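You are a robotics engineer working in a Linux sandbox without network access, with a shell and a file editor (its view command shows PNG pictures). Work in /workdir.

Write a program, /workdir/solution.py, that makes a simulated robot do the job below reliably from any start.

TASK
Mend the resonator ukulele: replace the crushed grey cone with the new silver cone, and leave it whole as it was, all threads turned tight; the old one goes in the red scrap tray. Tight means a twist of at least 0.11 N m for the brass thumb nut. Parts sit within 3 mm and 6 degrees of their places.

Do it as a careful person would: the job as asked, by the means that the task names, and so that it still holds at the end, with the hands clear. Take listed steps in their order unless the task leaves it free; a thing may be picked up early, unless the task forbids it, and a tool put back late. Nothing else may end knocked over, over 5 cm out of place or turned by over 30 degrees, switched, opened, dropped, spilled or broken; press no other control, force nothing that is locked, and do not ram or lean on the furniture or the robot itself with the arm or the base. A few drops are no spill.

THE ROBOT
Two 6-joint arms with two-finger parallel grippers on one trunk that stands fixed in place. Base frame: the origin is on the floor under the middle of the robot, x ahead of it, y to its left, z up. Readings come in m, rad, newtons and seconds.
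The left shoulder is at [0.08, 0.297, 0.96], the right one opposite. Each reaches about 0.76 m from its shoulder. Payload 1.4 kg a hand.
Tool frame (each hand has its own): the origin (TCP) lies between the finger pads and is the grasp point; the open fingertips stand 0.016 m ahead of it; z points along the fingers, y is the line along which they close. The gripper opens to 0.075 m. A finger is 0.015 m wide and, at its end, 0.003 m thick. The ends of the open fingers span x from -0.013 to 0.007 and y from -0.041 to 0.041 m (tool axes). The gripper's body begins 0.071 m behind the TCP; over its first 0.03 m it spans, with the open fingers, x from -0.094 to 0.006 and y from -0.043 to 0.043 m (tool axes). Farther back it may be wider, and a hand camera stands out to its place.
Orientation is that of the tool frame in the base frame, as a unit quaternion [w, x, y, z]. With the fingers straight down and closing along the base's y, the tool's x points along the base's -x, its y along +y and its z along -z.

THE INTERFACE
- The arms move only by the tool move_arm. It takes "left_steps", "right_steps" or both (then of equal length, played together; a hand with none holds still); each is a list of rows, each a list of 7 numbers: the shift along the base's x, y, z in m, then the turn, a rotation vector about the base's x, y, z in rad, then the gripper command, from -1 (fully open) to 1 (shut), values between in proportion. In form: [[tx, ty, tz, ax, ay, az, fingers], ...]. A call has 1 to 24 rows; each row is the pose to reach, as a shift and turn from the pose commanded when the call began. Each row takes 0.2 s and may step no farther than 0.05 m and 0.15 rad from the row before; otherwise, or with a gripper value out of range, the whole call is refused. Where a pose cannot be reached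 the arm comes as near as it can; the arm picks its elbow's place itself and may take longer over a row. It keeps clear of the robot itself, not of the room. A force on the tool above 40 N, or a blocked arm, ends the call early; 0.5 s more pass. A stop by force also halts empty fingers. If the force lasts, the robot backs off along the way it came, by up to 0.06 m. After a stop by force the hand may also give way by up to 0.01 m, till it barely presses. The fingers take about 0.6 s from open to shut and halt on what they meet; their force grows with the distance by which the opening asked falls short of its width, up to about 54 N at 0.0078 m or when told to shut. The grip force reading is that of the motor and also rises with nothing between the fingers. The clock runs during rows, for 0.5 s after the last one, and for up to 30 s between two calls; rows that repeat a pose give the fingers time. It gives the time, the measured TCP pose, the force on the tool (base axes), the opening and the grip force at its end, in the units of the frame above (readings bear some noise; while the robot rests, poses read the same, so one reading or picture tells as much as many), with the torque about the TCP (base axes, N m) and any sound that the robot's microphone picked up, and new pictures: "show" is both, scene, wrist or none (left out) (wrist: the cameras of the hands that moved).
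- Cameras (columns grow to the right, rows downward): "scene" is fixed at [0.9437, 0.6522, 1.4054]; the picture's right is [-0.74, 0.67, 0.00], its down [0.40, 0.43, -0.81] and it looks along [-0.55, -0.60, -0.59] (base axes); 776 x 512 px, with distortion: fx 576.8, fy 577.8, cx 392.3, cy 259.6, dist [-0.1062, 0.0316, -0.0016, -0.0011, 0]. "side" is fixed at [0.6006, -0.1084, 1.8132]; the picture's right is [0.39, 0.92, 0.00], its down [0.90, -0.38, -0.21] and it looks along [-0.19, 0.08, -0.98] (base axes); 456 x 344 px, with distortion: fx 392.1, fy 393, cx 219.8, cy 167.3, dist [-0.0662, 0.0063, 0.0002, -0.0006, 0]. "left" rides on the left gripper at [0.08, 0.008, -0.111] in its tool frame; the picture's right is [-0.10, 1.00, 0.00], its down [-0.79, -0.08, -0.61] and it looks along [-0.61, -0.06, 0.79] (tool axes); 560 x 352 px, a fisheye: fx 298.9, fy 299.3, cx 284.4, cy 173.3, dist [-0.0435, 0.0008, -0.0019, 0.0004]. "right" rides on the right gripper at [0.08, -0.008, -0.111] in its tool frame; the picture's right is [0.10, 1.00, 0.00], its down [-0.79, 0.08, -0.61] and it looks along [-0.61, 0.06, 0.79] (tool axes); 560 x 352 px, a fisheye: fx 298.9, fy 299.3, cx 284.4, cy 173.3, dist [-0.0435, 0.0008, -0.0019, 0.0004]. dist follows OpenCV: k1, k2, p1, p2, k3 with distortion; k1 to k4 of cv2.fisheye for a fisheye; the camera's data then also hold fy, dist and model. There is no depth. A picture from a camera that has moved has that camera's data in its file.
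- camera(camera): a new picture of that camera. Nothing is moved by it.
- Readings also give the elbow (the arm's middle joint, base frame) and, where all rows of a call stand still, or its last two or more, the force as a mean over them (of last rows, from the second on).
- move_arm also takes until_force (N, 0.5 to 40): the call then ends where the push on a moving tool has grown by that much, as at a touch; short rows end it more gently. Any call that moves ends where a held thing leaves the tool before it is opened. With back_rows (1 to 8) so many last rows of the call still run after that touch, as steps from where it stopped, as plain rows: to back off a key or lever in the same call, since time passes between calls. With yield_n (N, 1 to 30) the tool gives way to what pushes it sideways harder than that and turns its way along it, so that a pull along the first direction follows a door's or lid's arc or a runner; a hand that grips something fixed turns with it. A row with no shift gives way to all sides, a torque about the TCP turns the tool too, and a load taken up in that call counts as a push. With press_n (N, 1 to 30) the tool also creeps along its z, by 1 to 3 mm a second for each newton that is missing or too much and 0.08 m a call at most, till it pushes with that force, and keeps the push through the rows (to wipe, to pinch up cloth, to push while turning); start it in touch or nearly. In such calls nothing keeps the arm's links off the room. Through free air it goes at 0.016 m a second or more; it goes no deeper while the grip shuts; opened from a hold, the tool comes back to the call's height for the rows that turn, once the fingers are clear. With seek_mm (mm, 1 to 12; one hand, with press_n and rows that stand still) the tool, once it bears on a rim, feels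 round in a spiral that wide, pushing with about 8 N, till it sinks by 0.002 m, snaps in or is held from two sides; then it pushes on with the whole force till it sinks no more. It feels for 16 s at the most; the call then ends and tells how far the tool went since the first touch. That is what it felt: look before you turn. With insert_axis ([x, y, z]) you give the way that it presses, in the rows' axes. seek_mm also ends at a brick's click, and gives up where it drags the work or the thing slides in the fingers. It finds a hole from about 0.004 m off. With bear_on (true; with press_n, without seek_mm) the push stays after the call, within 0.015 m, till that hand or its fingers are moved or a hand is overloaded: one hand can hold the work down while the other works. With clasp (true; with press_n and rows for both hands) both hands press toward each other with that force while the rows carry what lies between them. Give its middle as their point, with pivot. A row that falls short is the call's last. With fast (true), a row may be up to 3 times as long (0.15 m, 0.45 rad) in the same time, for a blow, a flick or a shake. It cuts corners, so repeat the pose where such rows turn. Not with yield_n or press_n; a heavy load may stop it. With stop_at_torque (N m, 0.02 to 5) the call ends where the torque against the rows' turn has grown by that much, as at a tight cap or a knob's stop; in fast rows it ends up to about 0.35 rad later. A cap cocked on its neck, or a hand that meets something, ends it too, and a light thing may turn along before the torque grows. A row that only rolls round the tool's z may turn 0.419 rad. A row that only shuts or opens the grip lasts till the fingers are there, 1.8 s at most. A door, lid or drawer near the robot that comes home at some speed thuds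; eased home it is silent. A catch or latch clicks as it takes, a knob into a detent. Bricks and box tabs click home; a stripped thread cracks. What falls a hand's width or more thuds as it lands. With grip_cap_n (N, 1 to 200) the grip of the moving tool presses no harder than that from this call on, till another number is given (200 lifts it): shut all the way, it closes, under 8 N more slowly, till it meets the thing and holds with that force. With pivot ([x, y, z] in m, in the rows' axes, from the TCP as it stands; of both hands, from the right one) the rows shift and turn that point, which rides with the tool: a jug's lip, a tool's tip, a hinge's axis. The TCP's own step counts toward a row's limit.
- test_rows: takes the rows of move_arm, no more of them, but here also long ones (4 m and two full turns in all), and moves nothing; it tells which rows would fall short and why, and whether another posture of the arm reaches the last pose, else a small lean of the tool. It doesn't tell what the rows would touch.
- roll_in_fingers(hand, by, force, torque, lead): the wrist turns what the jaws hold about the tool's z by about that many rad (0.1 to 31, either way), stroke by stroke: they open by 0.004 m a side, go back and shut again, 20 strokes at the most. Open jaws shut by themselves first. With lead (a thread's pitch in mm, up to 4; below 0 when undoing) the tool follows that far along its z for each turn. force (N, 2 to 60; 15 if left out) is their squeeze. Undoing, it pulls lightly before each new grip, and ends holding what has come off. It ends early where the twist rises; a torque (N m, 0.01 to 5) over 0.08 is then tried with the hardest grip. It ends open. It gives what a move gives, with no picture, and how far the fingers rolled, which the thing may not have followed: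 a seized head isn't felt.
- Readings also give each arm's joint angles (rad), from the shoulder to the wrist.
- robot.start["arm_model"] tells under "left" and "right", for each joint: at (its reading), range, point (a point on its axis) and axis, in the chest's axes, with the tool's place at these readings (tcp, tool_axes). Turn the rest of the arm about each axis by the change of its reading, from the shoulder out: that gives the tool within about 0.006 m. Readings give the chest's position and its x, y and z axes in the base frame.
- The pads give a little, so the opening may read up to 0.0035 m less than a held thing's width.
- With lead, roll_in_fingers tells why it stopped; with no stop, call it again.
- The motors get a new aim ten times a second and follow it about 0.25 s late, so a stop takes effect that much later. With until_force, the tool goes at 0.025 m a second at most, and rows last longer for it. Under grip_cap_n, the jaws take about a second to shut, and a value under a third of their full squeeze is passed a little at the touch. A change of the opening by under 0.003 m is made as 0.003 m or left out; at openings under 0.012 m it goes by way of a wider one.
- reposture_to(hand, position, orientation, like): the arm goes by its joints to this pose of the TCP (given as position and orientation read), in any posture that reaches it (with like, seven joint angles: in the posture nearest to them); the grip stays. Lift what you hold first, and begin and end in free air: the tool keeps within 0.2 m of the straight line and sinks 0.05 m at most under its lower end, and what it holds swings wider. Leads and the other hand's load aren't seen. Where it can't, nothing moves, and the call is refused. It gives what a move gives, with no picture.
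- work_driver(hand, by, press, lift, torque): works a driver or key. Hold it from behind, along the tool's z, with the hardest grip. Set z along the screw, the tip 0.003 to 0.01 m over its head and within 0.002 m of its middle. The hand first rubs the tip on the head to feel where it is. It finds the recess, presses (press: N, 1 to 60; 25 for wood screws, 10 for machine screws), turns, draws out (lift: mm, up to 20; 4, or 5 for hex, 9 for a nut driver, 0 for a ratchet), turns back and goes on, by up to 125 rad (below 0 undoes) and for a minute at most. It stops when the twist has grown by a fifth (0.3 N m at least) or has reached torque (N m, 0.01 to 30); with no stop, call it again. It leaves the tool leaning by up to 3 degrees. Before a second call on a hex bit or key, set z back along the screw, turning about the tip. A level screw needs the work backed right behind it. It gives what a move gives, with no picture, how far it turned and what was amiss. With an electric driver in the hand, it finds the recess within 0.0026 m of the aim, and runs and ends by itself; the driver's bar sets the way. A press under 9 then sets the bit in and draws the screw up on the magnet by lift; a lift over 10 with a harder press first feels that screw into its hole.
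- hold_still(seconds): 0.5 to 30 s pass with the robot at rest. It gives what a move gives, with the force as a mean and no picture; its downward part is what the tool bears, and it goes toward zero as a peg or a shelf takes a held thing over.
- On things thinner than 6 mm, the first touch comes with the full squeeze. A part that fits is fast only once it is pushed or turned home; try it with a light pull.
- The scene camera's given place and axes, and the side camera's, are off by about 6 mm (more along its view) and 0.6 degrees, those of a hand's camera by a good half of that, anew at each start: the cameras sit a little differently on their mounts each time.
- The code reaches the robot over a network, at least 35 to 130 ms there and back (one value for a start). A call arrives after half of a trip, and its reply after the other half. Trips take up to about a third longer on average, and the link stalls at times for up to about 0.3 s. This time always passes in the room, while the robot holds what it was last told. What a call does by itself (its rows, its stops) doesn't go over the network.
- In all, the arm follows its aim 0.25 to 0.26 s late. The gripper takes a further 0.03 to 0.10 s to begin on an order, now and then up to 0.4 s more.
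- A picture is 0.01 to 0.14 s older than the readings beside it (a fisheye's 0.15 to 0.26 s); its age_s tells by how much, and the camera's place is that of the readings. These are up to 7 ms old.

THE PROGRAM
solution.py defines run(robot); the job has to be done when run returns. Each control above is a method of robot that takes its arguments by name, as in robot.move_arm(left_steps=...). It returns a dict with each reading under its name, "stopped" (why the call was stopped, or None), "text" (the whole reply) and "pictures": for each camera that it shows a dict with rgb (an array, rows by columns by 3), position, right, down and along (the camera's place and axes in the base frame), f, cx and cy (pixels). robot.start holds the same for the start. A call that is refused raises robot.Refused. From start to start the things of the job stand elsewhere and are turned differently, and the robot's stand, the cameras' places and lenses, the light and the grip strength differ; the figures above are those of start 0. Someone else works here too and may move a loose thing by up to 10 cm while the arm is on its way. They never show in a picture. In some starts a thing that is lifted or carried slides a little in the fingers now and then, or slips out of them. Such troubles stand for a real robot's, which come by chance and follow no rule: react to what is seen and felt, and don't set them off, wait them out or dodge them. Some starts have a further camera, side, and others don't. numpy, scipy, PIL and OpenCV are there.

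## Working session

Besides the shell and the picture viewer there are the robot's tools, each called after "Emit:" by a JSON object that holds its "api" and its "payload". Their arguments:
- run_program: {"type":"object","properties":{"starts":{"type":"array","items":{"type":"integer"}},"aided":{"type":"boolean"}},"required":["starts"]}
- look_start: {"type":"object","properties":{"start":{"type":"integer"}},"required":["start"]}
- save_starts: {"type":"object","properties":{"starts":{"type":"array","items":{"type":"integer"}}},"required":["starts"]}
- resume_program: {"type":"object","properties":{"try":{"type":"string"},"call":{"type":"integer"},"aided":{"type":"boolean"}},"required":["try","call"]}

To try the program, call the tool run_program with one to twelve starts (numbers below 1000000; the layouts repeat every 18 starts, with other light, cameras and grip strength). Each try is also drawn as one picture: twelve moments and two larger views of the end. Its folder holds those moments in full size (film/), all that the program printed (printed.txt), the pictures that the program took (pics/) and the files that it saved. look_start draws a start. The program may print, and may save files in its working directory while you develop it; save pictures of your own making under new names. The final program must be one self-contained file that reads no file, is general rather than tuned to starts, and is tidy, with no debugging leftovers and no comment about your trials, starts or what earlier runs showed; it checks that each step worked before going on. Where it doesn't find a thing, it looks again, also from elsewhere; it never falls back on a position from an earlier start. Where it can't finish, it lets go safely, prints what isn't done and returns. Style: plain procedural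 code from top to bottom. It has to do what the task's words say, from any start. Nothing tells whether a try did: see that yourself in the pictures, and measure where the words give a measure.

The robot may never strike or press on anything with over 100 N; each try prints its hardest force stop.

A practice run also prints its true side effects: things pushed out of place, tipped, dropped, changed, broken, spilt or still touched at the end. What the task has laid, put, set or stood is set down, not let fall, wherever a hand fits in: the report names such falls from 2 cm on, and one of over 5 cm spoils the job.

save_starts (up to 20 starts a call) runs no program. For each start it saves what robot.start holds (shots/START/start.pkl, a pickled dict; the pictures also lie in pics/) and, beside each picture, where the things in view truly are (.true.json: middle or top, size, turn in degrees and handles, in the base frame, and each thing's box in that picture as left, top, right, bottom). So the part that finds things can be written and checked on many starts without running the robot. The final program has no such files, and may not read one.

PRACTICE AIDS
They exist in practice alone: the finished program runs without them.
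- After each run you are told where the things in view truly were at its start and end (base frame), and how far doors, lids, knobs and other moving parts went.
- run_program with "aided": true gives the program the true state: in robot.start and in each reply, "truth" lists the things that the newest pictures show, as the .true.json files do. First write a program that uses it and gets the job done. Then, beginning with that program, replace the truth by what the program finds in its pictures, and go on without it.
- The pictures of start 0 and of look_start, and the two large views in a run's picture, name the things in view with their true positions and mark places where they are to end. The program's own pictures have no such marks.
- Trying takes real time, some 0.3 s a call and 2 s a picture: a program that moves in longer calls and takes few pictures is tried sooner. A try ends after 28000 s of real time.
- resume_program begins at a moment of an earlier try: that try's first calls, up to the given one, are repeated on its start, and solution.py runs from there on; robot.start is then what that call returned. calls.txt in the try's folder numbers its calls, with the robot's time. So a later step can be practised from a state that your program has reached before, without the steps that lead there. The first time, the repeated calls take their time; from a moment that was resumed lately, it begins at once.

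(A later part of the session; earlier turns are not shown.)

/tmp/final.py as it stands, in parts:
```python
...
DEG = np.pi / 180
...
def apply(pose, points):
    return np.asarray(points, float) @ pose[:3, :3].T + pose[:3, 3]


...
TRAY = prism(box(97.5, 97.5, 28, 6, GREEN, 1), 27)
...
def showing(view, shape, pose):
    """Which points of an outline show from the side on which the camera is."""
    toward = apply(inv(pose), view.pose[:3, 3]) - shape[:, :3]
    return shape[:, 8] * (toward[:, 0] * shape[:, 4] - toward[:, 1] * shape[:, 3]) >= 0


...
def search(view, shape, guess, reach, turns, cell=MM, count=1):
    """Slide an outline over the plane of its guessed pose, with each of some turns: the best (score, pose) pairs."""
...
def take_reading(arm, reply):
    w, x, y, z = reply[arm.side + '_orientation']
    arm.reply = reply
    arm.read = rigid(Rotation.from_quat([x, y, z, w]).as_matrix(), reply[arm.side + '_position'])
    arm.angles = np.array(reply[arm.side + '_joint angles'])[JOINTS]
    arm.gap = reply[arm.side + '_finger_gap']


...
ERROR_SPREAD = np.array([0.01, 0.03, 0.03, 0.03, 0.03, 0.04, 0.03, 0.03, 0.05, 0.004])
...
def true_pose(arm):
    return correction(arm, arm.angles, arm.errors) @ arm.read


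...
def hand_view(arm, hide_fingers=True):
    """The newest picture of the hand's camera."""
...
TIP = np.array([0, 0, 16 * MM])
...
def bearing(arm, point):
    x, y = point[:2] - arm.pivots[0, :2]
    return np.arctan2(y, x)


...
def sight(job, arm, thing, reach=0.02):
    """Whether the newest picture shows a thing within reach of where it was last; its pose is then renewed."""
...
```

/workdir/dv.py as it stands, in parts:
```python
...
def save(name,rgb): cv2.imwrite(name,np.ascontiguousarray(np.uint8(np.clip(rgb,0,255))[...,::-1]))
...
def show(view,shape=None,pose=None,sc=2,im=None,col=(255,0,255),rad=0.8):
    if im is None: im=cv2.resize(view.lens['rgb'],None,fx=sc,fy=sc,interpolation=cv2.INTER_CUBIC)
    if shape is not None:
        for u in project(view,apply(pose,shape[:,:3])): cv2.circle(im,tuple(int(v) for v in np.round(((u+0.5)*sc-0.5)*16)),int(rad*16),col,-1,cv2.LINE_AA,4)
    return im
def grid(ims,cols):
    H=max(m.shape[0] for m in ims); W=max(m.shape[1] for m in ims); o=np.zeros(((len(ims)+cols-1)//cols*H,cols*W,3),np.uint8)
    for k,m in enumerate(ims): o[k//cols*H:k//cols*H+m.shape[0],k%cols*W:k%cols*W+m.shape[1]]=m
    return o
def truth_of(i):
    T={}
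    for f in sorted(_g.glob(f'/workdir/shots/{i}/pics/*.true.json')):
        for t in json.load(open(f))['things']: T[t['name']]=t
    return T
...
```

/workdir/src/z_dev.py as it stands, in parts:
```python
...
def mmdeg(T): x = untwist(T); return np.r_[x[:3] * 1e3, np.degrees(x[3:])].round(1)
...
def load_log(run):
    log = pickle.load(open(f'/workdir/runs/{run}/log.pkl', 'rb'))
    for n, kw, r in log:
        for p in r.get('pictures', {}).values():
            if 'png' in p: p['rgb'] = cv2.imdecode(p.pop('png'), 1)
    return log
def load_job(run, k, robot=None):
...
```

View /workdir/v/a.png

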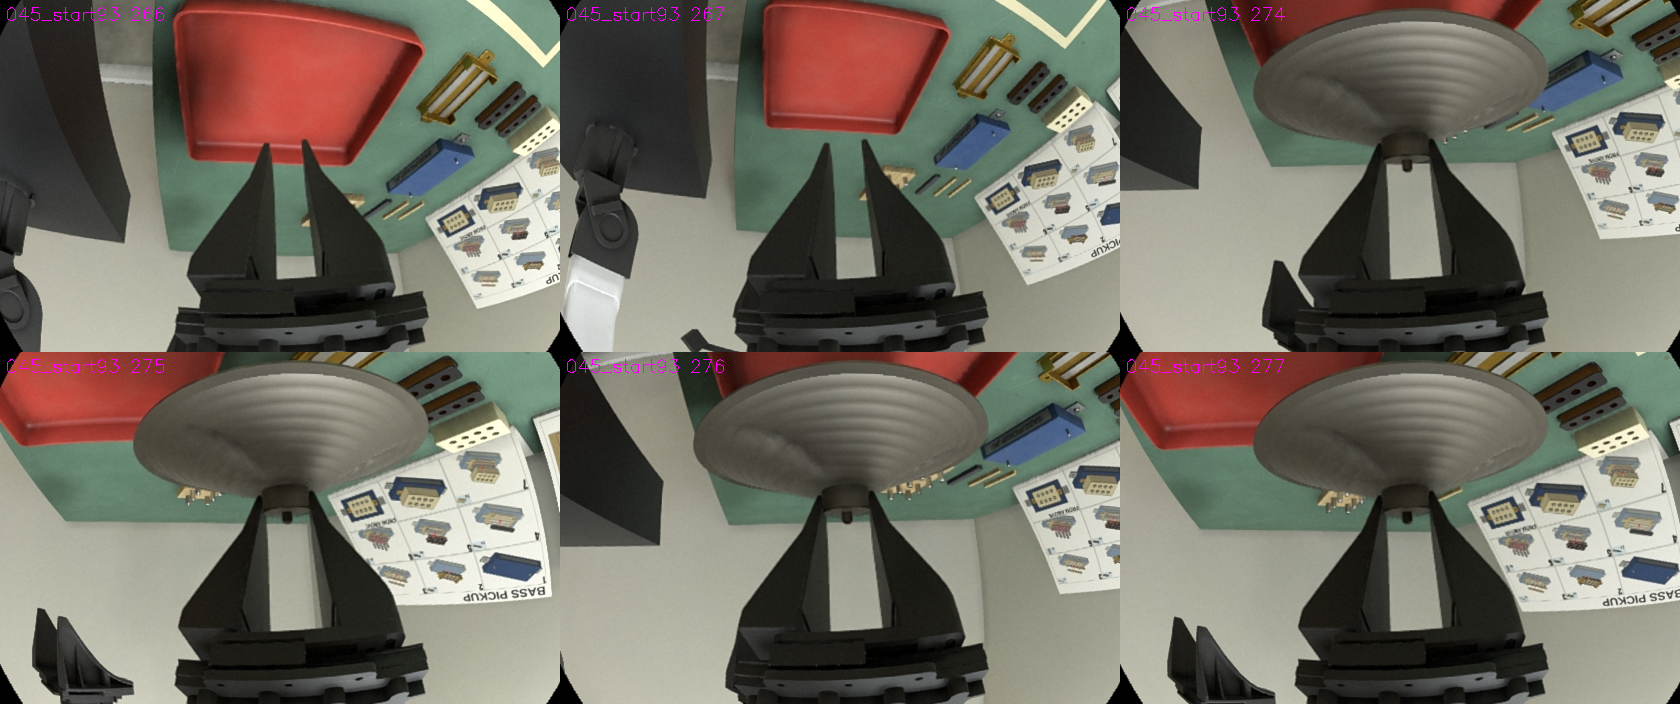

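```bash
cd /workdir && cat > t63.py <<'E'
from dv import *
for i in range(18):
    t=truth_of(i).get('red scrap tray'); print(i,t and {k:v for k,v in t.items() if k not in('box','name')})
log=load_log('045_start93'); print([t for t in log[266][2]['truth'] if 'tray' in t['name']])
job=load_job('045_start93',6); arm=job.left; ims=[]
for c in (266,267,275,277):
    take_reading(arm,log[c][2]); ok=sight(job,arm,job.tray,0.13); print(c,ok,mmdeg(job.tray.pose))
    v=hand_view(arm); ims.append(show(v,TRAY[showing(v,TRAY,job.tray.pose)],job.tray.pose,rad=1.5))
save('v/a.png',grid(ims,2))
E
python3 t63.py; grep -h "sight tray" runs/04[345]_start*/notes.txt | awk '{print $5,$6}' | sort -n | awk '{printf "%s/%s ",$1,$2}'
```

```text
0 {'centre': [0.479, -0.241, 0.754], 'size': [0.195, 0.195, 0.028], 'yaw': -90.0, 'tilt': 0, 'foot_top_z': [0.74, 0.768]}
1 {'centre': [0.603, -0.118, 0.754], 'size': [0.195, 0.195, 0.028], 'yaw': -41.0, 'tilt': 0, 'foot_top_z': [0.74, 0.768]}
2 {'centre': [0.323, -0.22, 0.754], 'size': [0.195, 0.195, 0.028], 'yaw': -94.0, 'tilt': 0, 'foot_top_z': [0.74, 0.768]}
3 {'centre': [0.32, -0.267, 0.754], 'size': [0.195, 0.195, 0.028], 'yaw': -82.0, 'tilt': 0, 'foot_top_z': [0.74, 0.768]}
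4 {'centre': [0.424, -0.226, 0.754], 'size': [0.195, 0.195, 0.028], 'yaw': -80.0, 'tilt': 0, 'foot_top_z': [0.74, 0.768]}
5 {'centre': [0.44, -0.285, 0.754], 'size': [0.195, 0.195, 0.028], 'yaw': -87.0, 'tilt': 0, 'foot_top_z': [0.74, 0.768]}
6 {'centre': [0.629, -0.155, 0.754], 'size': [0.195, 0.195, 0.028], 'yaw': -58.0, 'tilt': 0, 'foot_top_z': [0.74, 0.768]}
7 {'centre': [0.416, -0.256, 0.754], 'size': [0.195, 0.195, 0.028], 'yaw': -97.0, 'tilt': 0, 'foot_top_z': [0.74, 0.768]}
8 {'centre': [0.278, -0.208, 0.754], 'size': [0.195, 0.195, 0.028], 'yaw': -78.0, 'tilt': 0, 'foot_top_z': [0.74, 0.768]}
9 {'centre': [0.423, -0.211, 0.754], 'size': [0.195, 0.195, 0.028], 'yaw': -90.0, 'tilt': 0, 'foot_top_z': [0.74, 0.768]}
10 {'centre': [0.345, -0.202, 0.754], 'size': [0.195, 0.195, 0.028], 'yaw': -89.0, 'tilt': 0, 'foot_top_z': [0.74, 0.768]}
11 {'centre': [0.345, -0.211, 0.754], 'size': [0.195, 0.195, 0.028], 'yaw': -90.0, 'tilt': 0, 'foot_top_z': [0.74, 0.768]}
12 {'centre': [0.593, -0.19, 0.754], 'size': [0.195, 0.195, 0.028], 'yaw': -60.0, 'tilt': 0, 'foot_top_z': [0.74, 0.768]}
13 None
14 {'centre': [0.448, -0.288, 0.754], 'size': [0.195, 0.195, 0.028], 'yaw': -88.0, 'tilt': 0, 'foot_top_z': [0.74, 0.768]}
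15 {'centre': [0.452, -0.235, 0.754], 'size': [0.195, 0.195, 0.028], 'yaw': -92.0, 'tilt': 0, 'foot_top_z': [0.74, 0.768]}
16 {'centre': [0.301, -0.193, 0.754], 'size': [0.195, 0.195, 0.028], 'yaw': -88.0, 'tilt': 0, 'foot_top_z': [0.74, 0.768]}
17 {'centre': [0.578, -0.113, 0.754], 'size': [0.195, 0.195, 0.028], 'yaw': -41.0, 'tilt': 0, 'foot_top_z': [0.74, 0.768]}
[{'name': 'red scrap tray', 'centre': [0.32, -0.267, 0.754], 'size': [0.195, 0.195, 0.028], 'yaw': -82.0, 'tilt': 0, 'foot_top_z': [0.74, 0.768]}]
 sight tray 0.51 60 [  9.4 -32.9   2.8  -0.7   0.2   0.1]
266 False [ 306. -251.  740.    0.    0.    9.]
 sight tray 0.67 79 [ 10.6 -37.2  -1.   -0.5   0.2   0. ]
267 True [ 322.2 -286.1  739.    -0.5    0.2    9. ]
 sight tray 0.52 34 [-20.4  -9.5   0.2   0.    0.2  -0.9]
275 False [ 322.2 -286.1  739.    -0.5    0.2    9. ]
 sight tray 0.47 35 [-22.3 -16.3  -1.1  -0.1   0.3  -1.6]
277 False [ 322.2 -286.1  739.    -0.5    0.2    9. ]
0.44/7 0.48/12 0.5/8 0.5/8 0.51/60 0.56/9 0.62/10 0.62/10 0.62/10 0.67/79 0.69/11 0.74/14 0.75/12 0.75/12 0.75/12 0.75/12 0.75/12 0.75/12 0.75/12 0.81/13 0.81/13 0.81/13 0.81/13 0.81/35 0.82/69 0.83/25 0.83/73 0.83/81 0.84/32 0.84/74 0.85/33 0.86/24 0.86/38 0.86/83 0.87/71 0.87/72 0.87/95 0.88/14 0.88/14 0.88/83 0.89/17 0.89/24 0.89/32 0.89/42 0.89/75 0.89/85 0.9/26 0.9/28 0.9/36 0.9/36 0.9/36 0.9/38 0.9/86 0.9/89 0.91/21 0.91/21 0.91/30 0.91/31 0.91/40 0.91/73 0.91/77 0.92/22 0.92/24 0.92/34 0.92/34 0.92/35 0.92/35 0.92/35 0.92/37 0.92/37 0.92/76 0.92/80 0.92/86 0.92/93 0.93/27 0.93/27 0.93/28 0.93/28 0.93/40 0.93/42 0.93/77 0.93/84 0.93/84 0.93/86 0.94/15 0.94/15 0.94/30 0.94/30 0.94/30 0.94/32 0.94/32 0.94/73 0.94/75 0.94/76 0.94/76 0.94/77 0.94/78 0.94/78 0.94/79 0.94/81 0.94/81 0.94/84 0.94/85 0.94/88 0.94/88 0.94/98 0.95/37 0.95/38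 0.95/38 0.95/38 0.95/40 0.95/40 0.95/40 0.95/41 0.95/42 0.95/42 0.95/42 0.95/71 0.95/71 0.95/72 0.95/72 0.95/74 0.95/76 0.95/79 0.95/79 0.95/80 0.95/80 0.95/81 0.96/23 0.96/23 0.96/26 0.96/43 0.96/72 0.96/72 0.96/74 0.96/75 0.96/78 0.96/78 0.96/79 0.96/79 0.96/79 0.96/80 0.96/80 0.96/81 0.97/32 0.97/33 0.97/69 0.97/73 0.97/84 0.98/39 0.98/86 0.98/97 0.99/73 0.99/75 1.0/16 1.0/16 1.0/16 1.0/17 1.0/18 1.0/18 1.0/18 1.0/22 1.0/23 1.0/24 1.0/24 1.0/27 1.0/30 1.0/34 1.0/72 1.0/76 
```

View /workdir/v/a.png

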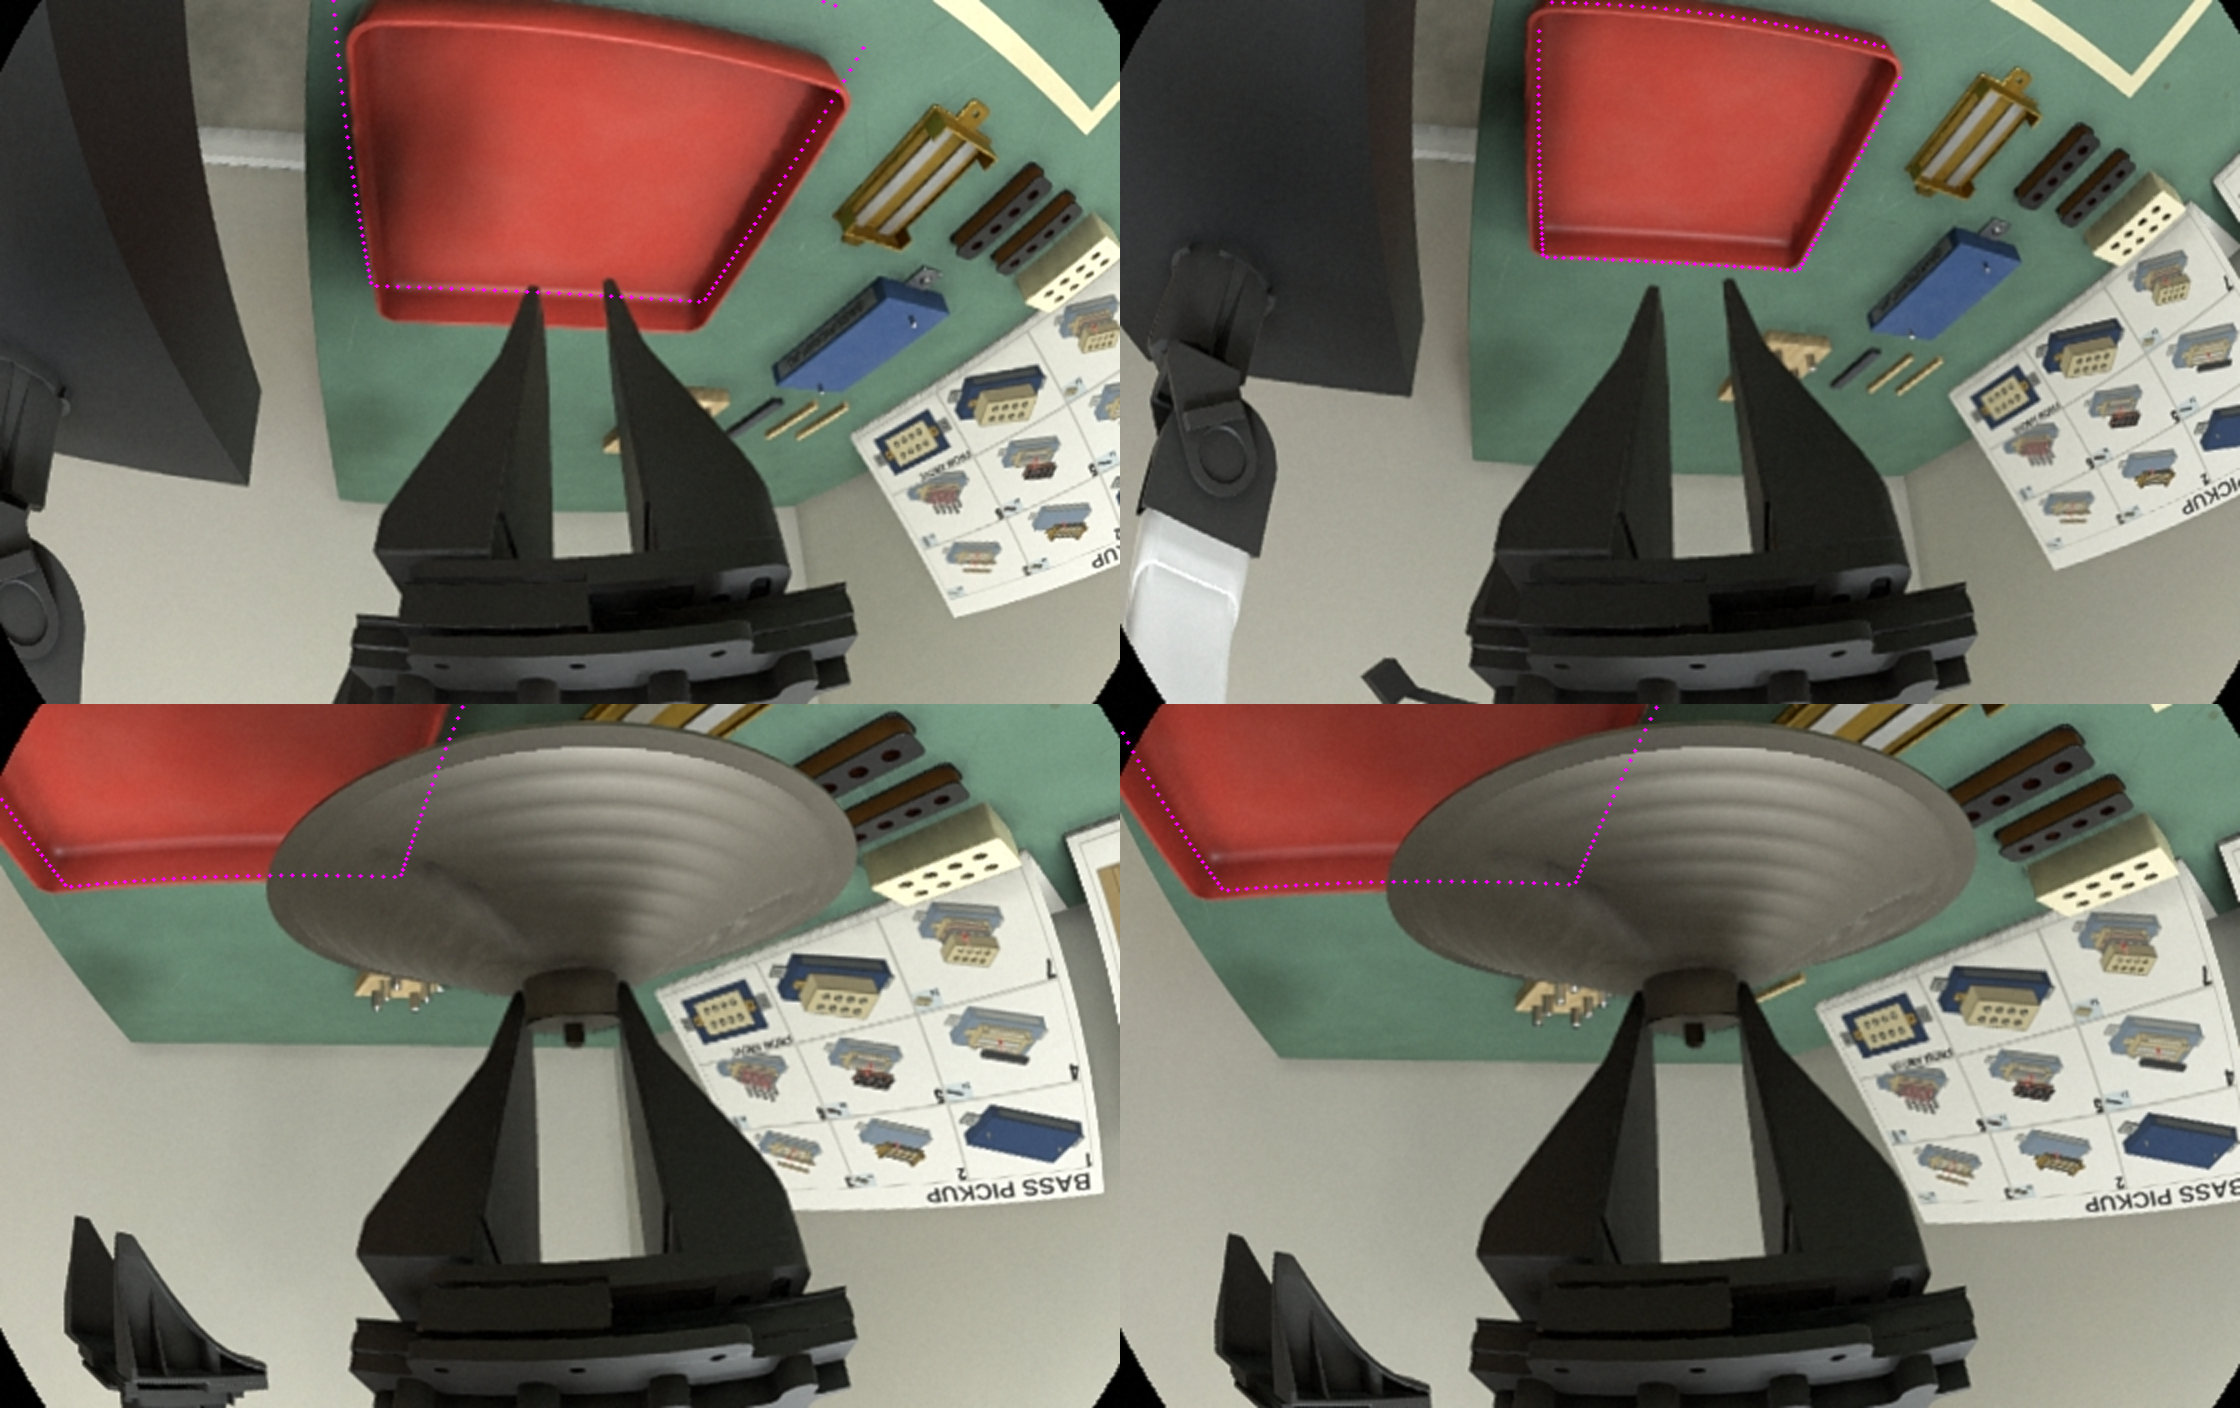

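```bash
cd /workdir && W=170 ./nt 045_start93 0 0; cat > t64.py <<'E'
from dv import *
import glob
for d in sorted(glob.glob('runs/04[45]_start*')):
    run=d.split('/')[1]
    try: call,job=pickle.load(open(d+'/step01.pkl','rb'))
    except Exception as e: continue
    print(run,(job.left.errors/ERROR_SPREAD).round(1), mmdeg(inv(job.left.given_mount)@job.left.mount))
E
python3 t64.py
```

```text
STEP 0 look over the table call 0 t 0 real 0
  #3 t6 mount 1.0 [-0.4 -2.  -2.7  0.1  0.1  0.4]
  #5 t6 likely body 0.54 [438. 160. 798.   0.   0. -81.]
  #5 t6 likely body 0.11 [468. 148. 798.   0.   0. -90.]
  #6 t14 calibrate 0.93 498 0.18 [0.1 0.1 0.2 0.1 0.1 0.1] [446.  146.8 798.    0.    0.  -79.7]
  #7 t24 calibrate 0.91 494 0.33 [0.1 0.1 0.1 0.1 0.1 0. ] [442.1 147.7 798.    0.    0.  -80.3]
  #8 t27 calibrate 0.79 425 0.38 [0.2 0.1 0.1 0.1 0.1 0.1] [442.2 147.6 798.    0.    0.  -80.8]
  #9 t50 calibrate 0.93 483 0.62 [0.1 0.1 0.1 0.1 0.1 0. ] [441.1 147.1 798.    0.    0.  -81.2]
  #10 t53 calibrate 0.91 508 0.63 [0.  0.1 0.1 0.1 0.1 0.1] [440.6 147.1 798.    0.    0.  -81.4]
  #11 t56 calibrate 0.91 454 0.65 [0.1 0.1 0.1 0.1 0.1 0.1] [440.9 147.4 798.    0.    0.  -81.3]
  #20 t75 likely tray 0.9 [ 306. -251.  740.    0.    0.    9.]
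  #20 t75 likely tray 0.62 [ 318. -284.  740.    0.    0.    3.]
  #20 t75 likely new cone 0.49 [303. 373. 740.   0.   0.   0.]
  #20 t75 likely new cone 0.32 [ 534. -200.  740.    0.    0.    0.]
  #21 t80 sight new cone 0.89 136 [-4.3  6.2 -1.1  0.4 -0.   0. ]
  #22 t82 sight body 0.94 489 [-0.5  0.5 -0.2 -0.   0.1 -0. ]
  #22 t82 grip left cover plate swing 30 tilt 20 spare 1 [578. 296. 740.   0.   0.   0.]
        TRUE cone [0.311, 0.375, 0.758] -96.0  0.74 | plate [0.45, 0.145, 0.813] -81.0  0.798 | cone [0.45, 0.145, 0.792] -81.0  0.774 | tray [0.32, -0.267, 0.754] -82.0 
044_start72 [ 0.  -0.4  0.7 -0.9 -1.3 -0.6  0.1  0.3  0.4  0.2] [-0.8 -3.6  1.   0.   0.2  0.2]
044_start73 [ 0.   0.1  0.1 -1.1  0.2 -0.3 -0.6 -0.   0.7  0.2] [-1.1  2.   4.3  0.3  0.1  0.3]
044_start76 [-0.  -0.1  0.5  1.1  0.1  0.8 -0.2  0.1  0.1 -0. ] [-0.1  0.3 -0.8 -0.3  0.   0.1]
044_start77 [ 0.  -0.1  0.6  0.9  0.4 -1.2 -0.4 -0.1 -0.  -0. ] [-1.7 -3.2 -2.7  0.1  0.2  0.3]
044_start79 [-0.   0.1  0.3  0.3  1.2  1.1 -0.7  0.1 -0.  -0.3] [-1.5 -3.8  4.1 -0.2 -0.  -0.3]
044_start81 [-0.  -0.2  0.6  0.2  0.4 -0.1 -0.2  0.2  0.5  0.1] [ 1.2 -3.9  1.5  0.1  0.   0.1]
044_start82 [ 0.  -0.3  0.6  0.5  0.5 -0.9 -0.   0.5  0.6  0.2] [ 2.3  0.9  3.  -0.   0.2  0.1]
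044_start84 [-0.   0.1  0.3  1.5  1.2  0.1 -0.6  0.4  0.5 -0.1] [-2.5 -1.2  3.1  0.2  0.3  0.5]
044_start85 [ 0.  -0.2  0.6  0.7  0.5  1.7 -0.1  0.2  0.2  0. ] [-2.1  2.9  6.3 -0.1 -0.   0. ]
044_start86 [-0.  -0.3  0.7 -1.2  0.3  0.  -0.1  0.   0.3  0.4] [-3.1 -0.9  4.5 -0.   0.1  0.3]
044_start87 [ 0.  -0.3  0.4 -1.6  0.5 -0.1 -0.   0.4  0.7  0.4] [-1.6 -0.5 -3.7  0.1  0.1  0.2]
044_start88 [-0.  -0.1  0.2 -1.6  0.4  1.5 -0.2 -0.1  0.1 -0.3] [-1.9  0.9  3.7 -0.1  0.1  0.3]
045_start101 [-0.   0.3 -0.2  1.2  0.3  0.3 -0.7  0.4  0.5 -0.3] [-0.2 -1.7  2.   0.  -0.1 -0.1]
045_start104 [-0.  -0.1  0.3 -1.1  0.3  0.1 -0.3  0.3  0.8  0.3] [ 2.5 -0.1 -5.2 -0.1 -0.  -0.2]
045_start105 [-0.  -0.   0.3 -1.6  0.5 -0.  -0.4 -0.2  0.4  0.4] [ 1.2 -0.4 -0.2  0.1  0.1  0.2]
045_start106 [-0.  -0.2  0.1 -1.6  0.3  1.5 -0.1  0.   0.1 -0.2] [-2.5 -3.3  9.  -0.   0.1  0.1]
045_start107 [ 0.   0.2 -0.3  0.   1.3 -2.1 -0.7  0.5  0.8 -0.1] [ 2.3 -1.8 -0.7 -0.   0.   0.1]
045_start90 [ 0.  -0.3  0.6 -0.7 -1.2 -0.6 -0.   0.1  0.3  0.1] [ 0.2 -0.  -7.6  0.   0.1  0.3]
045_start91 [ 0.  -0.4  0.4 -1.2  0.2 -0.4  0.1 -0.   0.4  0. ] [ 0.5  0.  -2.3 -0.1 -0.1 -0.1]
045_start92 [-0.   0.1  0.1 -0.3 -0.4 -0.3 -0.4  0.3  0.6  0.1] [-0.3  5.3  2.7  0.   0.1  0.1]
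045_start93 [ 0.  -0.3  0.8  0.5  0.1 -0.8 -0.1  0.2  0.2  0.2] [-0.4 -2.  -2.7  0.1  0.1  0.4]
045_start96 [ 0.  -0.   0.2 -0.6 -0.6  0.7 -0.5  0.3  0.8  0. ] [ 3.5 -2.  -7.4 -0.2 -0.1 -0.2]
045_start97 [ 0.   0.1  0.2  0.3  1.3  1.  -0.5  0.2  0.2 -0.2] [-2.8 -0.4  7.  -0.   0.2  0.3]
045_start98 [-0.  -0.2  0.3 -1.5  1.2  1.  -0.1  0.1  0.4  0.2] [ 1.2 -1.9  5.1 -0.2  0.1  0. ]
```

```bash
cd /workdir && cat > t65.py <<'E'
from dv import *
import glob,re,sys
def raw(run): return pickle.load(open(f'/workdir/runs/{run}/log.pkl','rb'))
for d in sorted(glob.glob('runs/04[345]_start*')):
    run=d.split('/')[1]
    try: call,job=pickle.load(open(d+'/step07.pkl','rb'))
    except Exception as e: call,job=pickle.load(open(d+'/step06.pkl','rb'))
    log=raw(run); notes=open(d+'/notes.txt').read(); out=[]
    # TCP height error from the held nut: (true nut z - estimated tip z) over the table minus the same at the stud
    base=None
    for m in re.finditer(r'#(\d+) t\d+ (lifted|spot (thumb nut|cover plate|bridge)|sight tray)',notes):
        c=int(m.group(1)); r=log[c][2]; side='right' if 'right_steps' in log[c][1] else 'left'; arm=getattr(job,side)
        if not r.get('truth') or r[side+'_finger_gap']>0.024 : continue
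        take_reading(arm,r); tip=apply(true_pose(arm),TIP)
        t=min([t for t in r['truth'] if 'body' not in t['name'] and 'tray' not in t['name']],key=lambda t:norm(np.array(t['centre'])-tip))
        e=(np.array(t['centre'])-tip)*1e3
        if m.group(2)=='lifted': base=(t['name'],e)
        elif base and base[0]==t['name']:
            key=side[0]+':'+t['name'].split()[-1][:4]
            s='%s b%.0f r%.2f dz%.0f'%(key,bearing(arm,tip)/DEG,norm(tip[:2]-arm.pivots[0,:2]),e[2]-base[1][2])
            if 'cone' in key and out and 'cone' in out[-1]: out[-1]=s
            else: out.append(s)
    print(run[-8:],' | '.join(out))
E
python3 t65.py
```

```text
Traceback (most recent call last):
  File "/workdir/t65.py", line 15, in <module>
    t=min([t for t in r['truth'] if 'body' not in t['name'] and 'tray' not in t['name']],key=lambda t:norm(np.array(t['centre'])-tip))
  File "/workdir/t65.py", line 15, in <lambda>
    t=min([t for t in r['truth'] if 'body' not in t['name'] and 'tray' not in t['name']],key=lambda t:norm(np.array(t['centre'])-tip))
                                                                                                                    ~^^^^^^^^^^
KeyError: 'centre'
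```

```bash
cd /workdir && sed -i "s/if 'body' not in t\['name'\] and/if 'centre' in t and 'body' not in t['name'] and/" t65.py && python3 t65.py
```

```text
_start54 l:nut b1 r0.37 dz2 | l:nut b-31 r0.40 dz1 | l:nut b-4 r0.34 dz2 | l:plat b-46 r0.46 dz-2 | l:brid b15 r0.36 dz2 | r:cone b8 r0.41 dz3
_start55 l:nut b10 r0.37 dz1 | l:nut b11 r0.46 dz2 | l:nut b-31 r0.45 dz-0 | l:plat b-40 r0.32 dz-8 | l:brid b19 r0.44 dz-0 | l:cone b-37 r0.69 dz-5
_start57 l:nut b-7 r0.31 dz1 | l:nut b-44 r0.41 dz0 | l:nut b-41 r0.36 dz-1 | l:plat b-5 r0.56 dz-0 | l:brid b-39 r0.30 dz-0 | r:cone b8 r0.26 dz7
_start58 l:nut b5 r0.32 dz1 | l:nut b-48 r0.45 dz1 | l:nut b-47 r0.41 dz-1 | l:plat b30 r0.31 dz2 | l:brid b-9 r0.30 dz3 | r:cone b11 r0.36 dz5
_start61 l:nut b-8 r0.40 dz3 | l:nut b-23 r0.39 dz6 | l:nut b-16 r0.39 dz3 | l:plat b-41 r0.40 dz4 | l:brid b-10 r0.34 dz5 | l:cone b-57 r0.66 dz-4
_start63 l:nut b-11 r0.32 dz1 | l:nut b-4 r0.44 dz2 | l:nut b-41 r0.45 dz-0 | l:plat b-5 r0.57 dz0 | l:brid b-42 r0.40 dz-2 | r:cone b13 r0.38 dz5
_start64 l:nut b-6 r0.34 dz0 | l:nut b-19 r0.47 dz1 | l:nut b9 r0.37 dz3 | l:plat b-3 r0.47 dz0 | l:brid b-25 r0.49 dz-1 | l:cone b-61 r0.57 dz-9
_start66 l:nut b-4 r0.33 dz-0 | l:nut b-42 r0.44 dz1 | l:nut b-43 r0.39 dz1 | l:plat b6 r0.44 dz1 | l:brid b-46 r0.34 dz-1 | r:cone b11 r0.56 dz4
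_start67 l:nut b-14 r0.37 dz1 | l:nut b-31 r0.32 dz2 | l:nut b-38 r0.32 dz2 | l:plat b0 r0.46 dz2 | l:brid b8 r0.33 dz1 | r:cone b7 r0.69 dz-1
_start69 l:nut b-9 r0.31 dz0 | l:nut b-6 r0.44 dz1 | l:nut b-43 r0.42 dz0 | l:plat b29 r0.32 dz-3 | l:brid b-47 r0.47 dz-3 | r:cone b9 r0.40 dz5
_start70 l:nut b-17 r0.39 dz3 | l:nut b-34 r0.44 dz4 | l:nut b-30 r0.41 dz2 | l:plat b3 r0.40 dz4 | l:brid b-25 r0.36 dz2 | l:cone b-63 r0.56 dz-5
_start71 l:nut b-4 r0.30 dz1 | l:nut b-9 r0.47 dz-1 | l:nut b-42 r0.45 dz-1 | l:plat b7 r0.42 dz-0 | l:brid b22 r0.30 dz1 | r:cone b19 r0.54 dz5
_start72 l:nut b11 r0.37 dz2 | l:nut b2 r0.35 dz3 | l:nut b14 r0.33 dz2 | l:plat b-46 r0.47 dz-3 | l:brid b21 r0.37 dz1 | r:cone b8 r0.41 dz7
_start73 l:nut b14 r0.44 dz-0 | l:nut b-36 r0.46 dz1 | l:nut b-41 r0.46 dz-2 | l:plat b-39 r0.33 dz1 | l:brid b20 r0.31 dz1 | l:cone b-38 r0.69 dz-7
_start76 l:nut b6 r0.31 dz1 | l:nut b-51 r0.46 dz-1 | l:nut b-8 r0.29 dz1 | l:plat b30 r0.31 dz2 | l:brid b25 r0.45 dz0 | r:cone b11 r0.35 dz5
_start77 l:nut b16 r0.32 dz2 | l:nut b-52 r0.46 dz-1 | l:nut b-29 r0.31 dz1 | l:plat b-8 r0.27 dz2 | l:brid b25 r0.36 dz1 | r:cone b2 r0.36 dz6
_start79 l:nut b-9 r0.35 dz3 | l:nut b-23 r0.35 dz6 | l:nut b-16 r0.34 dz3 | l:plat b-42 r0.40 dz4 | l:brid b-10 r0.30 dz4 | l:cone b-57 r0.66 dz-4
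_start81 l:nut b-7 r0.30 dz1 | l:nut b-46 r0.46 dz-1 | l:nut b-47 r0.42 dz-0 | l:plat b0 r0.52 dz1 | l:brid b-41 r0.39 dz-1 | r:cone b13 r0.37 dz6
_start82 l:nut b9 r0.37 dz-0 | l:nut b-19 r0.46 dz0 | l:nut b-24 r0.48 dz1 | l:plat b-3 r0.46 dz-2 | l:brid b32 r0.38 dz1 | l:cone b-61 r0.57 dz-9
_start84 l:nut b9 r0.30 dz1 | l:nut b-48 r0.44 dz-0 | l:nut b-49 r0.40 dz-0 | l:plat b7 r0.43 dz-0 | l:brid b-49 r0.31 dz-1 | r:cone b11 r0.56 dz3
_start85 l:nut b-37 r0.31 dz0 | l:nut b9 r0.33 dz2 | l:nut b-12 r0.36 dz3 | l:plat b1 r0.44 dz2 | l:brid b19 r0.46 dz-1 | r:cone b7 r0.70 dz-2
_start86 l:nut b6 r0.33 dz2 | l:nut b-47 r0.46 dz-1 | l:nut b-45 r0.42 dz-1 | l:plat b30 r0.32 dz2 | l:brid b-9 r0.31 dz2 | r:cone b1 r0.39 dz4
_start87 l:nut b6 r0.33 dz1 | l:nut b-48 r0.46 dz-1 | l:nut b-47 r0.43 dz-1 | l:plat b29 r0.32 dz1 | l:brid b-7 r0.48 dz0 | r:cone b9 r0.40 dz5
_start88 l:nut b-17 r0.35 dz2 | l:nut b-40 r0.43 dz3 | l:nut b-36 r0.40 dz1 | l:plat b2 r0.39 dz4 | l:brid b-29 r0.36 dz3 | l:cone b-63 r0.55 dz-5
start101 l:nut b3 r0.41 dz0 | l:nut b-47 r0.31 dz2 | l:nut b-52 r0.35 dz0 | l:plat b-0 r0.53 dz0 | l:brid b-55 r0.41 dz-0 | l:brid b-61 r0.53 dz-119 | l:cone b-62 r0.58 dz-6
start104 l:nut b6 r0.33 dz2 | l:nut b-46 r0.43 dz1 | l:nut b-42 r0.40 dz-0 | l:plat b-1 r0.59 dz-2 | l:brid b15 r0.30 dz2 | r:cone b1 r0.39 dz2
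start105 l:nut b7 r0.33 dz1 | l:nut b-49 r0.46 dz-1 | l:nut b-47 r0.43 dz-1 | l:plat b29 r0.32 dz2 | l:brid b-7 r0.48 dz1 | r:cone b9 r0.41 dz5
start106 l:nut b-16 r0.34 dz2 | l:nut b-41 r0.44 dz3 | l:nut b-37 r0.40 dz1 | l:plat b3 r0.39 dz3 | l:brid b-30 r0.36 dz3 | l:cone b-63 r0.55 dz-4
start107 l:nut b1 r0.29 dz-0 | l:nut b19 r0.30 dz2 | l:nut b-43 r0.46 dz-0 | l:plat b5 r0.43 dz0 | l:brid b26 r0.35 dz1 | r:cone b19 r0.54 dz4
_start90 l:nut b12 r0.37 dz2 | l:nut b-42 r0.47 dz-0 | l:nut b-38 r0.43 dz-2 | l:plat b0 r0.64 dz-2 | l:brid b21 r0.35 dz2 | r:cone b8 r0.41 dz2
_start91 l:nut b15 r0.44 dz0 | l:nut b-36 r0.46 dz1 | l:nut b-41 r0.45 dz-0 | l:plat b-40 r0.32 dz1 | l:brid b20 r0.31 dz1 | l:cone b-37 r0.69 dz-4
_start92 l:nut b8 r0.37 dz0 | l:nut b-6 r0.34 dz3 | l:nut b15 r0.35 dz3 | l:plat b-4 r0.46 dz0 | l:brid b25 r0.34 dz2 | l:cone b-64 r0.58 dz-6
_start93 l:nut b5 r0.37 dz1 | l:nut b-50 r0.40 dz-1 | l:nut b-56 r0.40 dz1 | l:nut b-48 r0.35 dz-1 | l:plat b-0 r0.52 dz0 | l:brid b-44 r0.30 dz-1 | l:cone b-68 r0.64 dz-12
_start96 l:nut b-8 r0.33 dz1 | l:nut b9 r0.33 dz0
_start97 l:nut b-8 r0.35 dz3 | l:nut b-23 r0.35 dz5 | l:nut b-16 r0.34 dz3 | l:plat b-42 r0.40 dz3 | l:brid b-10 r0.30 dz4 | l:cone b-57 r0.66 dz-3
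_start98 l:nut b11 r0.46 dz1 | l:nut b-48 r0.42 dz2 | l:nut b-43 r0.30 dz1 | l:plat b-14 r0.23 dz2 | l:brid b-48 r0.35 dz1 | l:cone b-65 r0.55 dz-3
```

```bash
cd /workdir && cat > t66.py <<'E'
import glob,re
for f in sorted(glob.glob('runs/0*/notes.txt')):
    s=open(f).read()
    d=re.findall(r'DROPPED thumb nut|thumb nut slipped',s)
    t=sorted(set(int(x) for x in re.findall(r'nut \[[^\]]*\] \S+ (\d+) 0\.7[34]',s) if int(x)>30))
    if d or t: print(f.split('/')[1],len(d),t)
E
python3 t66.py; echo; grep -h "grip \(left\|right\) crushed cone" runs/04[345]_start*/notes.txt | awk '{print $1,$4,$10,$12}' | awk '{if($1==p){printf " | %s %s %s",$2,$3,$4; print ""} else {if($2=="left")printf "\n%s %s %s",$2,$3,$4}; p=$1}' | grep "|" | sort | uniq -c
python3 - <<'E'
import glob,re
hs=[]
for f in sorted(glob.glob('/workdir/runs/04[345]*/notes.txt')):
    s=open(f).read()
    for part in re.split(r'STEP ',s):
        if 'screw on' in part[:20]:
            m=re.search(r'nut height \S+ \d+ (\S+)',part)
            if m: hs.append(float(m.group(1)))
print(sorted(hs))
E
```

```text
036_start0 3 [90]
036_start11 3 [90]
036_start14 3 []
036_start17 3 [90]
036_start2 3 []
036_start3 3 []
036_start5 3 []
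036_start6 3 []
036_start8 3 []
036_start9 3 []
039_start36 1 []
039_start37 1 []
039_start38 1 []
039_start39 1 []
039_start43 1 []
039_start45 1 []
039_start48 1 []
039_start50 1 []
041_start52 0 [90]
045_start96 0 [178, 180]

      1 left 20 1 | right 44 1
      3 left 25 1 | right 44 1
      1 left 30 1 | right 15 1
      2 left 30 1 | right 20 1
      1 left 30 1 | right 35 1
      1 left 35 1 | right 35 1
      4 left 40 1 | right 35 1
      5 left 44 1 | right 30 1
      1 left 44 1 | right 35 1
      2 left 44 1 | right 52 1
      2 left 48 1 | right 25 1
      2 left 48 1 | right 30 1
      1 left 48 1 | right 52 1
      1 left 52 0 | right 52 1
      1 left 52 0.5 | right 52 1
      3 left 52 1 | right 52 1
      1 left 56 0.5 | right 30 1
      1 left 56 0.5 | right 40 1
      1 left 56 1 | right 52 1
      1 left 60 0.5 | right 30 1
[0.5, 4.6, 4.7, 4.7, 4.7, 4.8, 4.9, 4.9, 4.9, 5.0, 5.0, 5.1, 5.2, 5.2, 5.2, 5.3, 5.3, 5.3, 5.3, 5.4, 5.5, 5.5, 5.5, 5.5, 5.5, 5.5, 5.5, 5.5, 5.5, 5.5, 5.6, 5.6, 5.6, 5.6, 5.6, 5.7, 5.7, 5.7, 5.8, 5.8, 5.8, 5.9, 5.9, 5.9, 6.0, 6.0, 6.0, 6.0, 6.1, 6.1, 6.1, 6.1, 6.1, 6.1, 6.2, 6.2, 6.2, 6.3, 6.3, 6.3, 6.3, 6.3, 6.3, 6.4, 6.4, 6.4, 6.4, 6.5, 6.5, 6.5, 6.5, 6.5, 6.5, 6.5, 6.5, 6.5, 6.6, 6.6, 6.6, 6.6, 6.6, 6.6, 6.6, 6.6, 6.6, 6.6, 6.7, 6.7, 6.7, 6.7, 6.8, 6.8, 6.8, 6.9, 6.9, 7.0, 7.0, 7.1, 7.2, 7.2, 7.3, 7.6, 7.6, 7.7]
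```

```bash
cd /workdir && W=150 ./nt 045_start96 2 2 | grep -v REPLY | tail -22; W=150 ./nt 045_start96 11 11 | grep -v REPLY | head -40
```

```text
  #106 t327 sight body 0.92 285 [-0.1  0.8  0.5  0.  -0.2  0.1]
  #106 t327 lifted [  1.2   1.   11.4   0.   -0.1 122.9]
  #106 t327 held thumb nut 0.7 31 [-0.1 -0.1  0.  -0.1 -0.   0. ]
  #107 t330 raised: stopped in row 13 (left hand): the held thing left the tool; the commanded pose is now the measured one
  #107 t330 TROUBLE stopped in row 13 (left hand): the held thing left the tool; the commanded pose is now the measured one
  #114 t345 back in seat 0.14 [ 0.  0.  0.  0.  0. -0.]
  #114 t345 askew thumb nut 3.0 [(2.9, 0.42, 0.32, 0.74), (1.0, 0.41, 0.32, 0.75)] [416.4 318.1 738.4   0.    0.   -0. ]
        TRUE nut [0.388, 0.261, 0.744] 39.0  0.74 | nut [0.414, 0.321, 0.744] 69.0 180 0.74 | nut [0.375, 0.018, 0.805] -60.0  0.8 | nut [0.198, 0.651
  #114 t345 grip left thumb nut swing 0 tilt 10 spare 1 [386. 352. 740.   0.   0.   0.]
  #115 t353 sight thumb nut 0.95 42 [-0.  -0.4  0.2  0.2 -0.9  0. ]
  #118 t357 shut thumb nut 0.0138 54.0 [0.1 0.3 0.3 0.  0.  0.2]
        TRUE nut [0.388, 0.261, 0.744] 39.0  0.74 | nut [0.413, 0.322, 0.759] 70.0 179 0.754 | nut [0.375, 0.018, 0.805] -60.0  0.8
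  #119 t358 held thumb nut 0.95 42 [-0.  -0.2  0.  -0.1 -0.  -0. ]
  #122 t364 held thumb nut 0.91 40 [ 0.   0.  -0.   0.1  0.   0. ]
  #122 t364 spot thumb nut 57 of 57 green 57
        TRUE nut [0.388, 0.261, 0.744] 39.0  0.74 | nut [0.383, 0.355, 0.745] 76.0 178 0.74 | nut [0.375, 0.018, 0.805] -60.0  0.8
  #125 t370 sight thumb nut 0.91 40 [ 0.2 -1.2  0.3 -0.1 -0.  -0. ]
  #136 t394 sight new cone 0.74 116 [-0.4  1.  -0.3  0.7  0.1 -0. ]
  #137 t397 sight body 0.93 466 [-0.9 -0.3 -1.4 -0.2 -0.1  0. ]
  #137 t397 grip left cover plate swing 61 tilt 10 spare 1 [518. 288. 740.   0.   0.   0.]
        TRUE cone [0.267, 0.285, 0.759] -45.0 1 0.74 | plate [0.403, 0.098, 0.813] -60.0  0.798 | cone [0.403, 0.098, 0.792] -60.0  0.774
  #138 t400 sight thumb nut 0.98 43 [ 0.6  1.2  0.  -0.   0.  -0. ]
STEP 11 screw on thumb nut 2 call 355 t 917.6 real 2505
  #355 t918 swing 10 -112 116
  #355 t918 grip left thumb nut swing 0 tilt 10 spare 1 [489.1  80.2 804.9   0.   -0.1 -60. ]
  #356 t921 sight thumb nut 0.91 40 [-0.5 -1.   0.1 -0.   0.  -0. ]
  #356 t921 grip left thumb nut swing 0 tilt 10 spare 1 [489.1  80.2 804.9   0.   -0.1 -60. ]
  #357 t923 sight thumb nut 0.93 41 [-0.2  0.6  0.4 -0.1 -0.  -0. ]
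  #360 t926 shut thumb nut 0.0138 35.0 [-0.3 -0.2  0.3 -0.1  0.1 -0.2]
        TRUE nut [0.36, 0.173, 0.805] -22.0  0.8 | nut [0.381, 0.354, 0.758] 77.0 180 0.754 | nut [0.255, 0.11, 0.744] 4.0  0.74
  #361 t928 held thumb nut 0.95 42 [ 0.   0.2 -0.  -0.1 -0.  -0. ]
  #362 t931 held thumb nut 0.98 43 [ 0.   0.1 -0.   0.1  0.  -0. ]
  #362 t931 sight body 0.94 259 [ 1.4  0.5  1.1 -0.3  0.2 -0.5]
  #364 t933 held thumb nut 0.86 38 [ 0.   0.3 -0.   0.1 -0.   0. ]
  #364 t933 sight body 0.88 269 [-0.1  0.1 -0.2 -0.3  0.   0. ]
  #364 t933 held thumb nut 0.89 39 [ 0.   0.   0.   0.1 -0.   0. ]
  #364 t933 sight body 0.88 269 [ 0.   0.  -0.  -0.3  0.  -0. ]
  #364 t933 OFF [-0.3, 0.1, 0.4] [-0.6  0.7 17.5  0.1 -0.   1.6]
  #365 t934 held thumb nut 0.82 36 [ 0.  -0.2 -0.   0.   0.  -0. ]
  #365 t934 sight body 0.89 266 [ 0.1  0.   0.3 -0.2  0.1 -0. ]
  #365 t934 OFF [-1.7, 1.4, -0.1] [ 2.5 -0.1  8.   0.5  0.   1.6]
  #366 t936 held thumb nut 0.89 39 [-0.1  0.1 -0.   0.  -0.   0. ]
  #366 t936 sight body 0.88 265 [-0.4  0.4 -0.1 -0.2  0.1  0.1]
  #366 t936 OFF [0.2, -0.5, 0.4] [ 3.2  0.2  7.1  0.4 -0.   1.6]
  #367 t937 held thumb nut 0.82 36 [-0.1  0.   0.   0.   0.  -0. ]
  #367 t937 sight body 0.88 264 [ 0.5 -0.6 -0.2 -0.2  0.  -0.1]
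  #367 t937 OFF [-2.5, 1.6, -0.9] [ 3.2 -0.1  5.4  0.5 -0.1  1.5]
  #368 t938 held thumb nut 0.84 37 [ 0.  -0.   0.   0.   0.1  0. ]
  #368 t938 sight body 0.86 257 [-0.3 -0.1 -0.5 -0.2  0.1 -0. ]
  #368 t938 OFF [-0.2, 2.0, 6.0] [ 3.2 -1.   3.6  0.5  0.   1.5]
  #368 t938 held thumb nut 0.8 35 [-0.  -0.1  0.   0.   0.   0. ]
  #368 t938 sight body 0.86 257 [ 0.  -0.  -0.  -0.2  0.1  0. ]
  #368 t938 OFF [-0.2, 2.0, 6.0] [ 3.1 -1.6  3.   0.5  0.1  1.5]
  #369 t944 held thumb nut 0.82 36 [-0.  -0.   0.   0.   0.1 -0. ]
  #369 t944 sight body 0.88 263 [ 0.1 -0.5  0.4 -0.3  0.1 -0.1]
  #369 t944 OFF [0.0, 0.2, 4.6] [ 2.7 -1.8  3.   0.2 -0.   1.4]
  #370 t949 held thumb nut 0.77 34 [0.  0.1 0.  0.  0.  0. ]
  #370 t949 sight body 0.9 272 [ 0.4 -0.4  0.1 -0.2  0.   0.1]
  #370 t949 OFF [-0.2, 0.0, 1.8] [ 2.1 -1.4  3.1  0.  -0.3  1.3]
  #371 t954 held thumb nut 0.75 33 [-0.1  0.   0.   0.1 -0.   0. ]
  #371 t954 sight body 0.89 268 [-0.2 -0.  -0.1 -0.3  0.1  0. ]
  #371 t954 OFF [1.4, 0.1, 3.6] [ 0.9 -1.3  3.  -0.1 -0.5  1.2]
```

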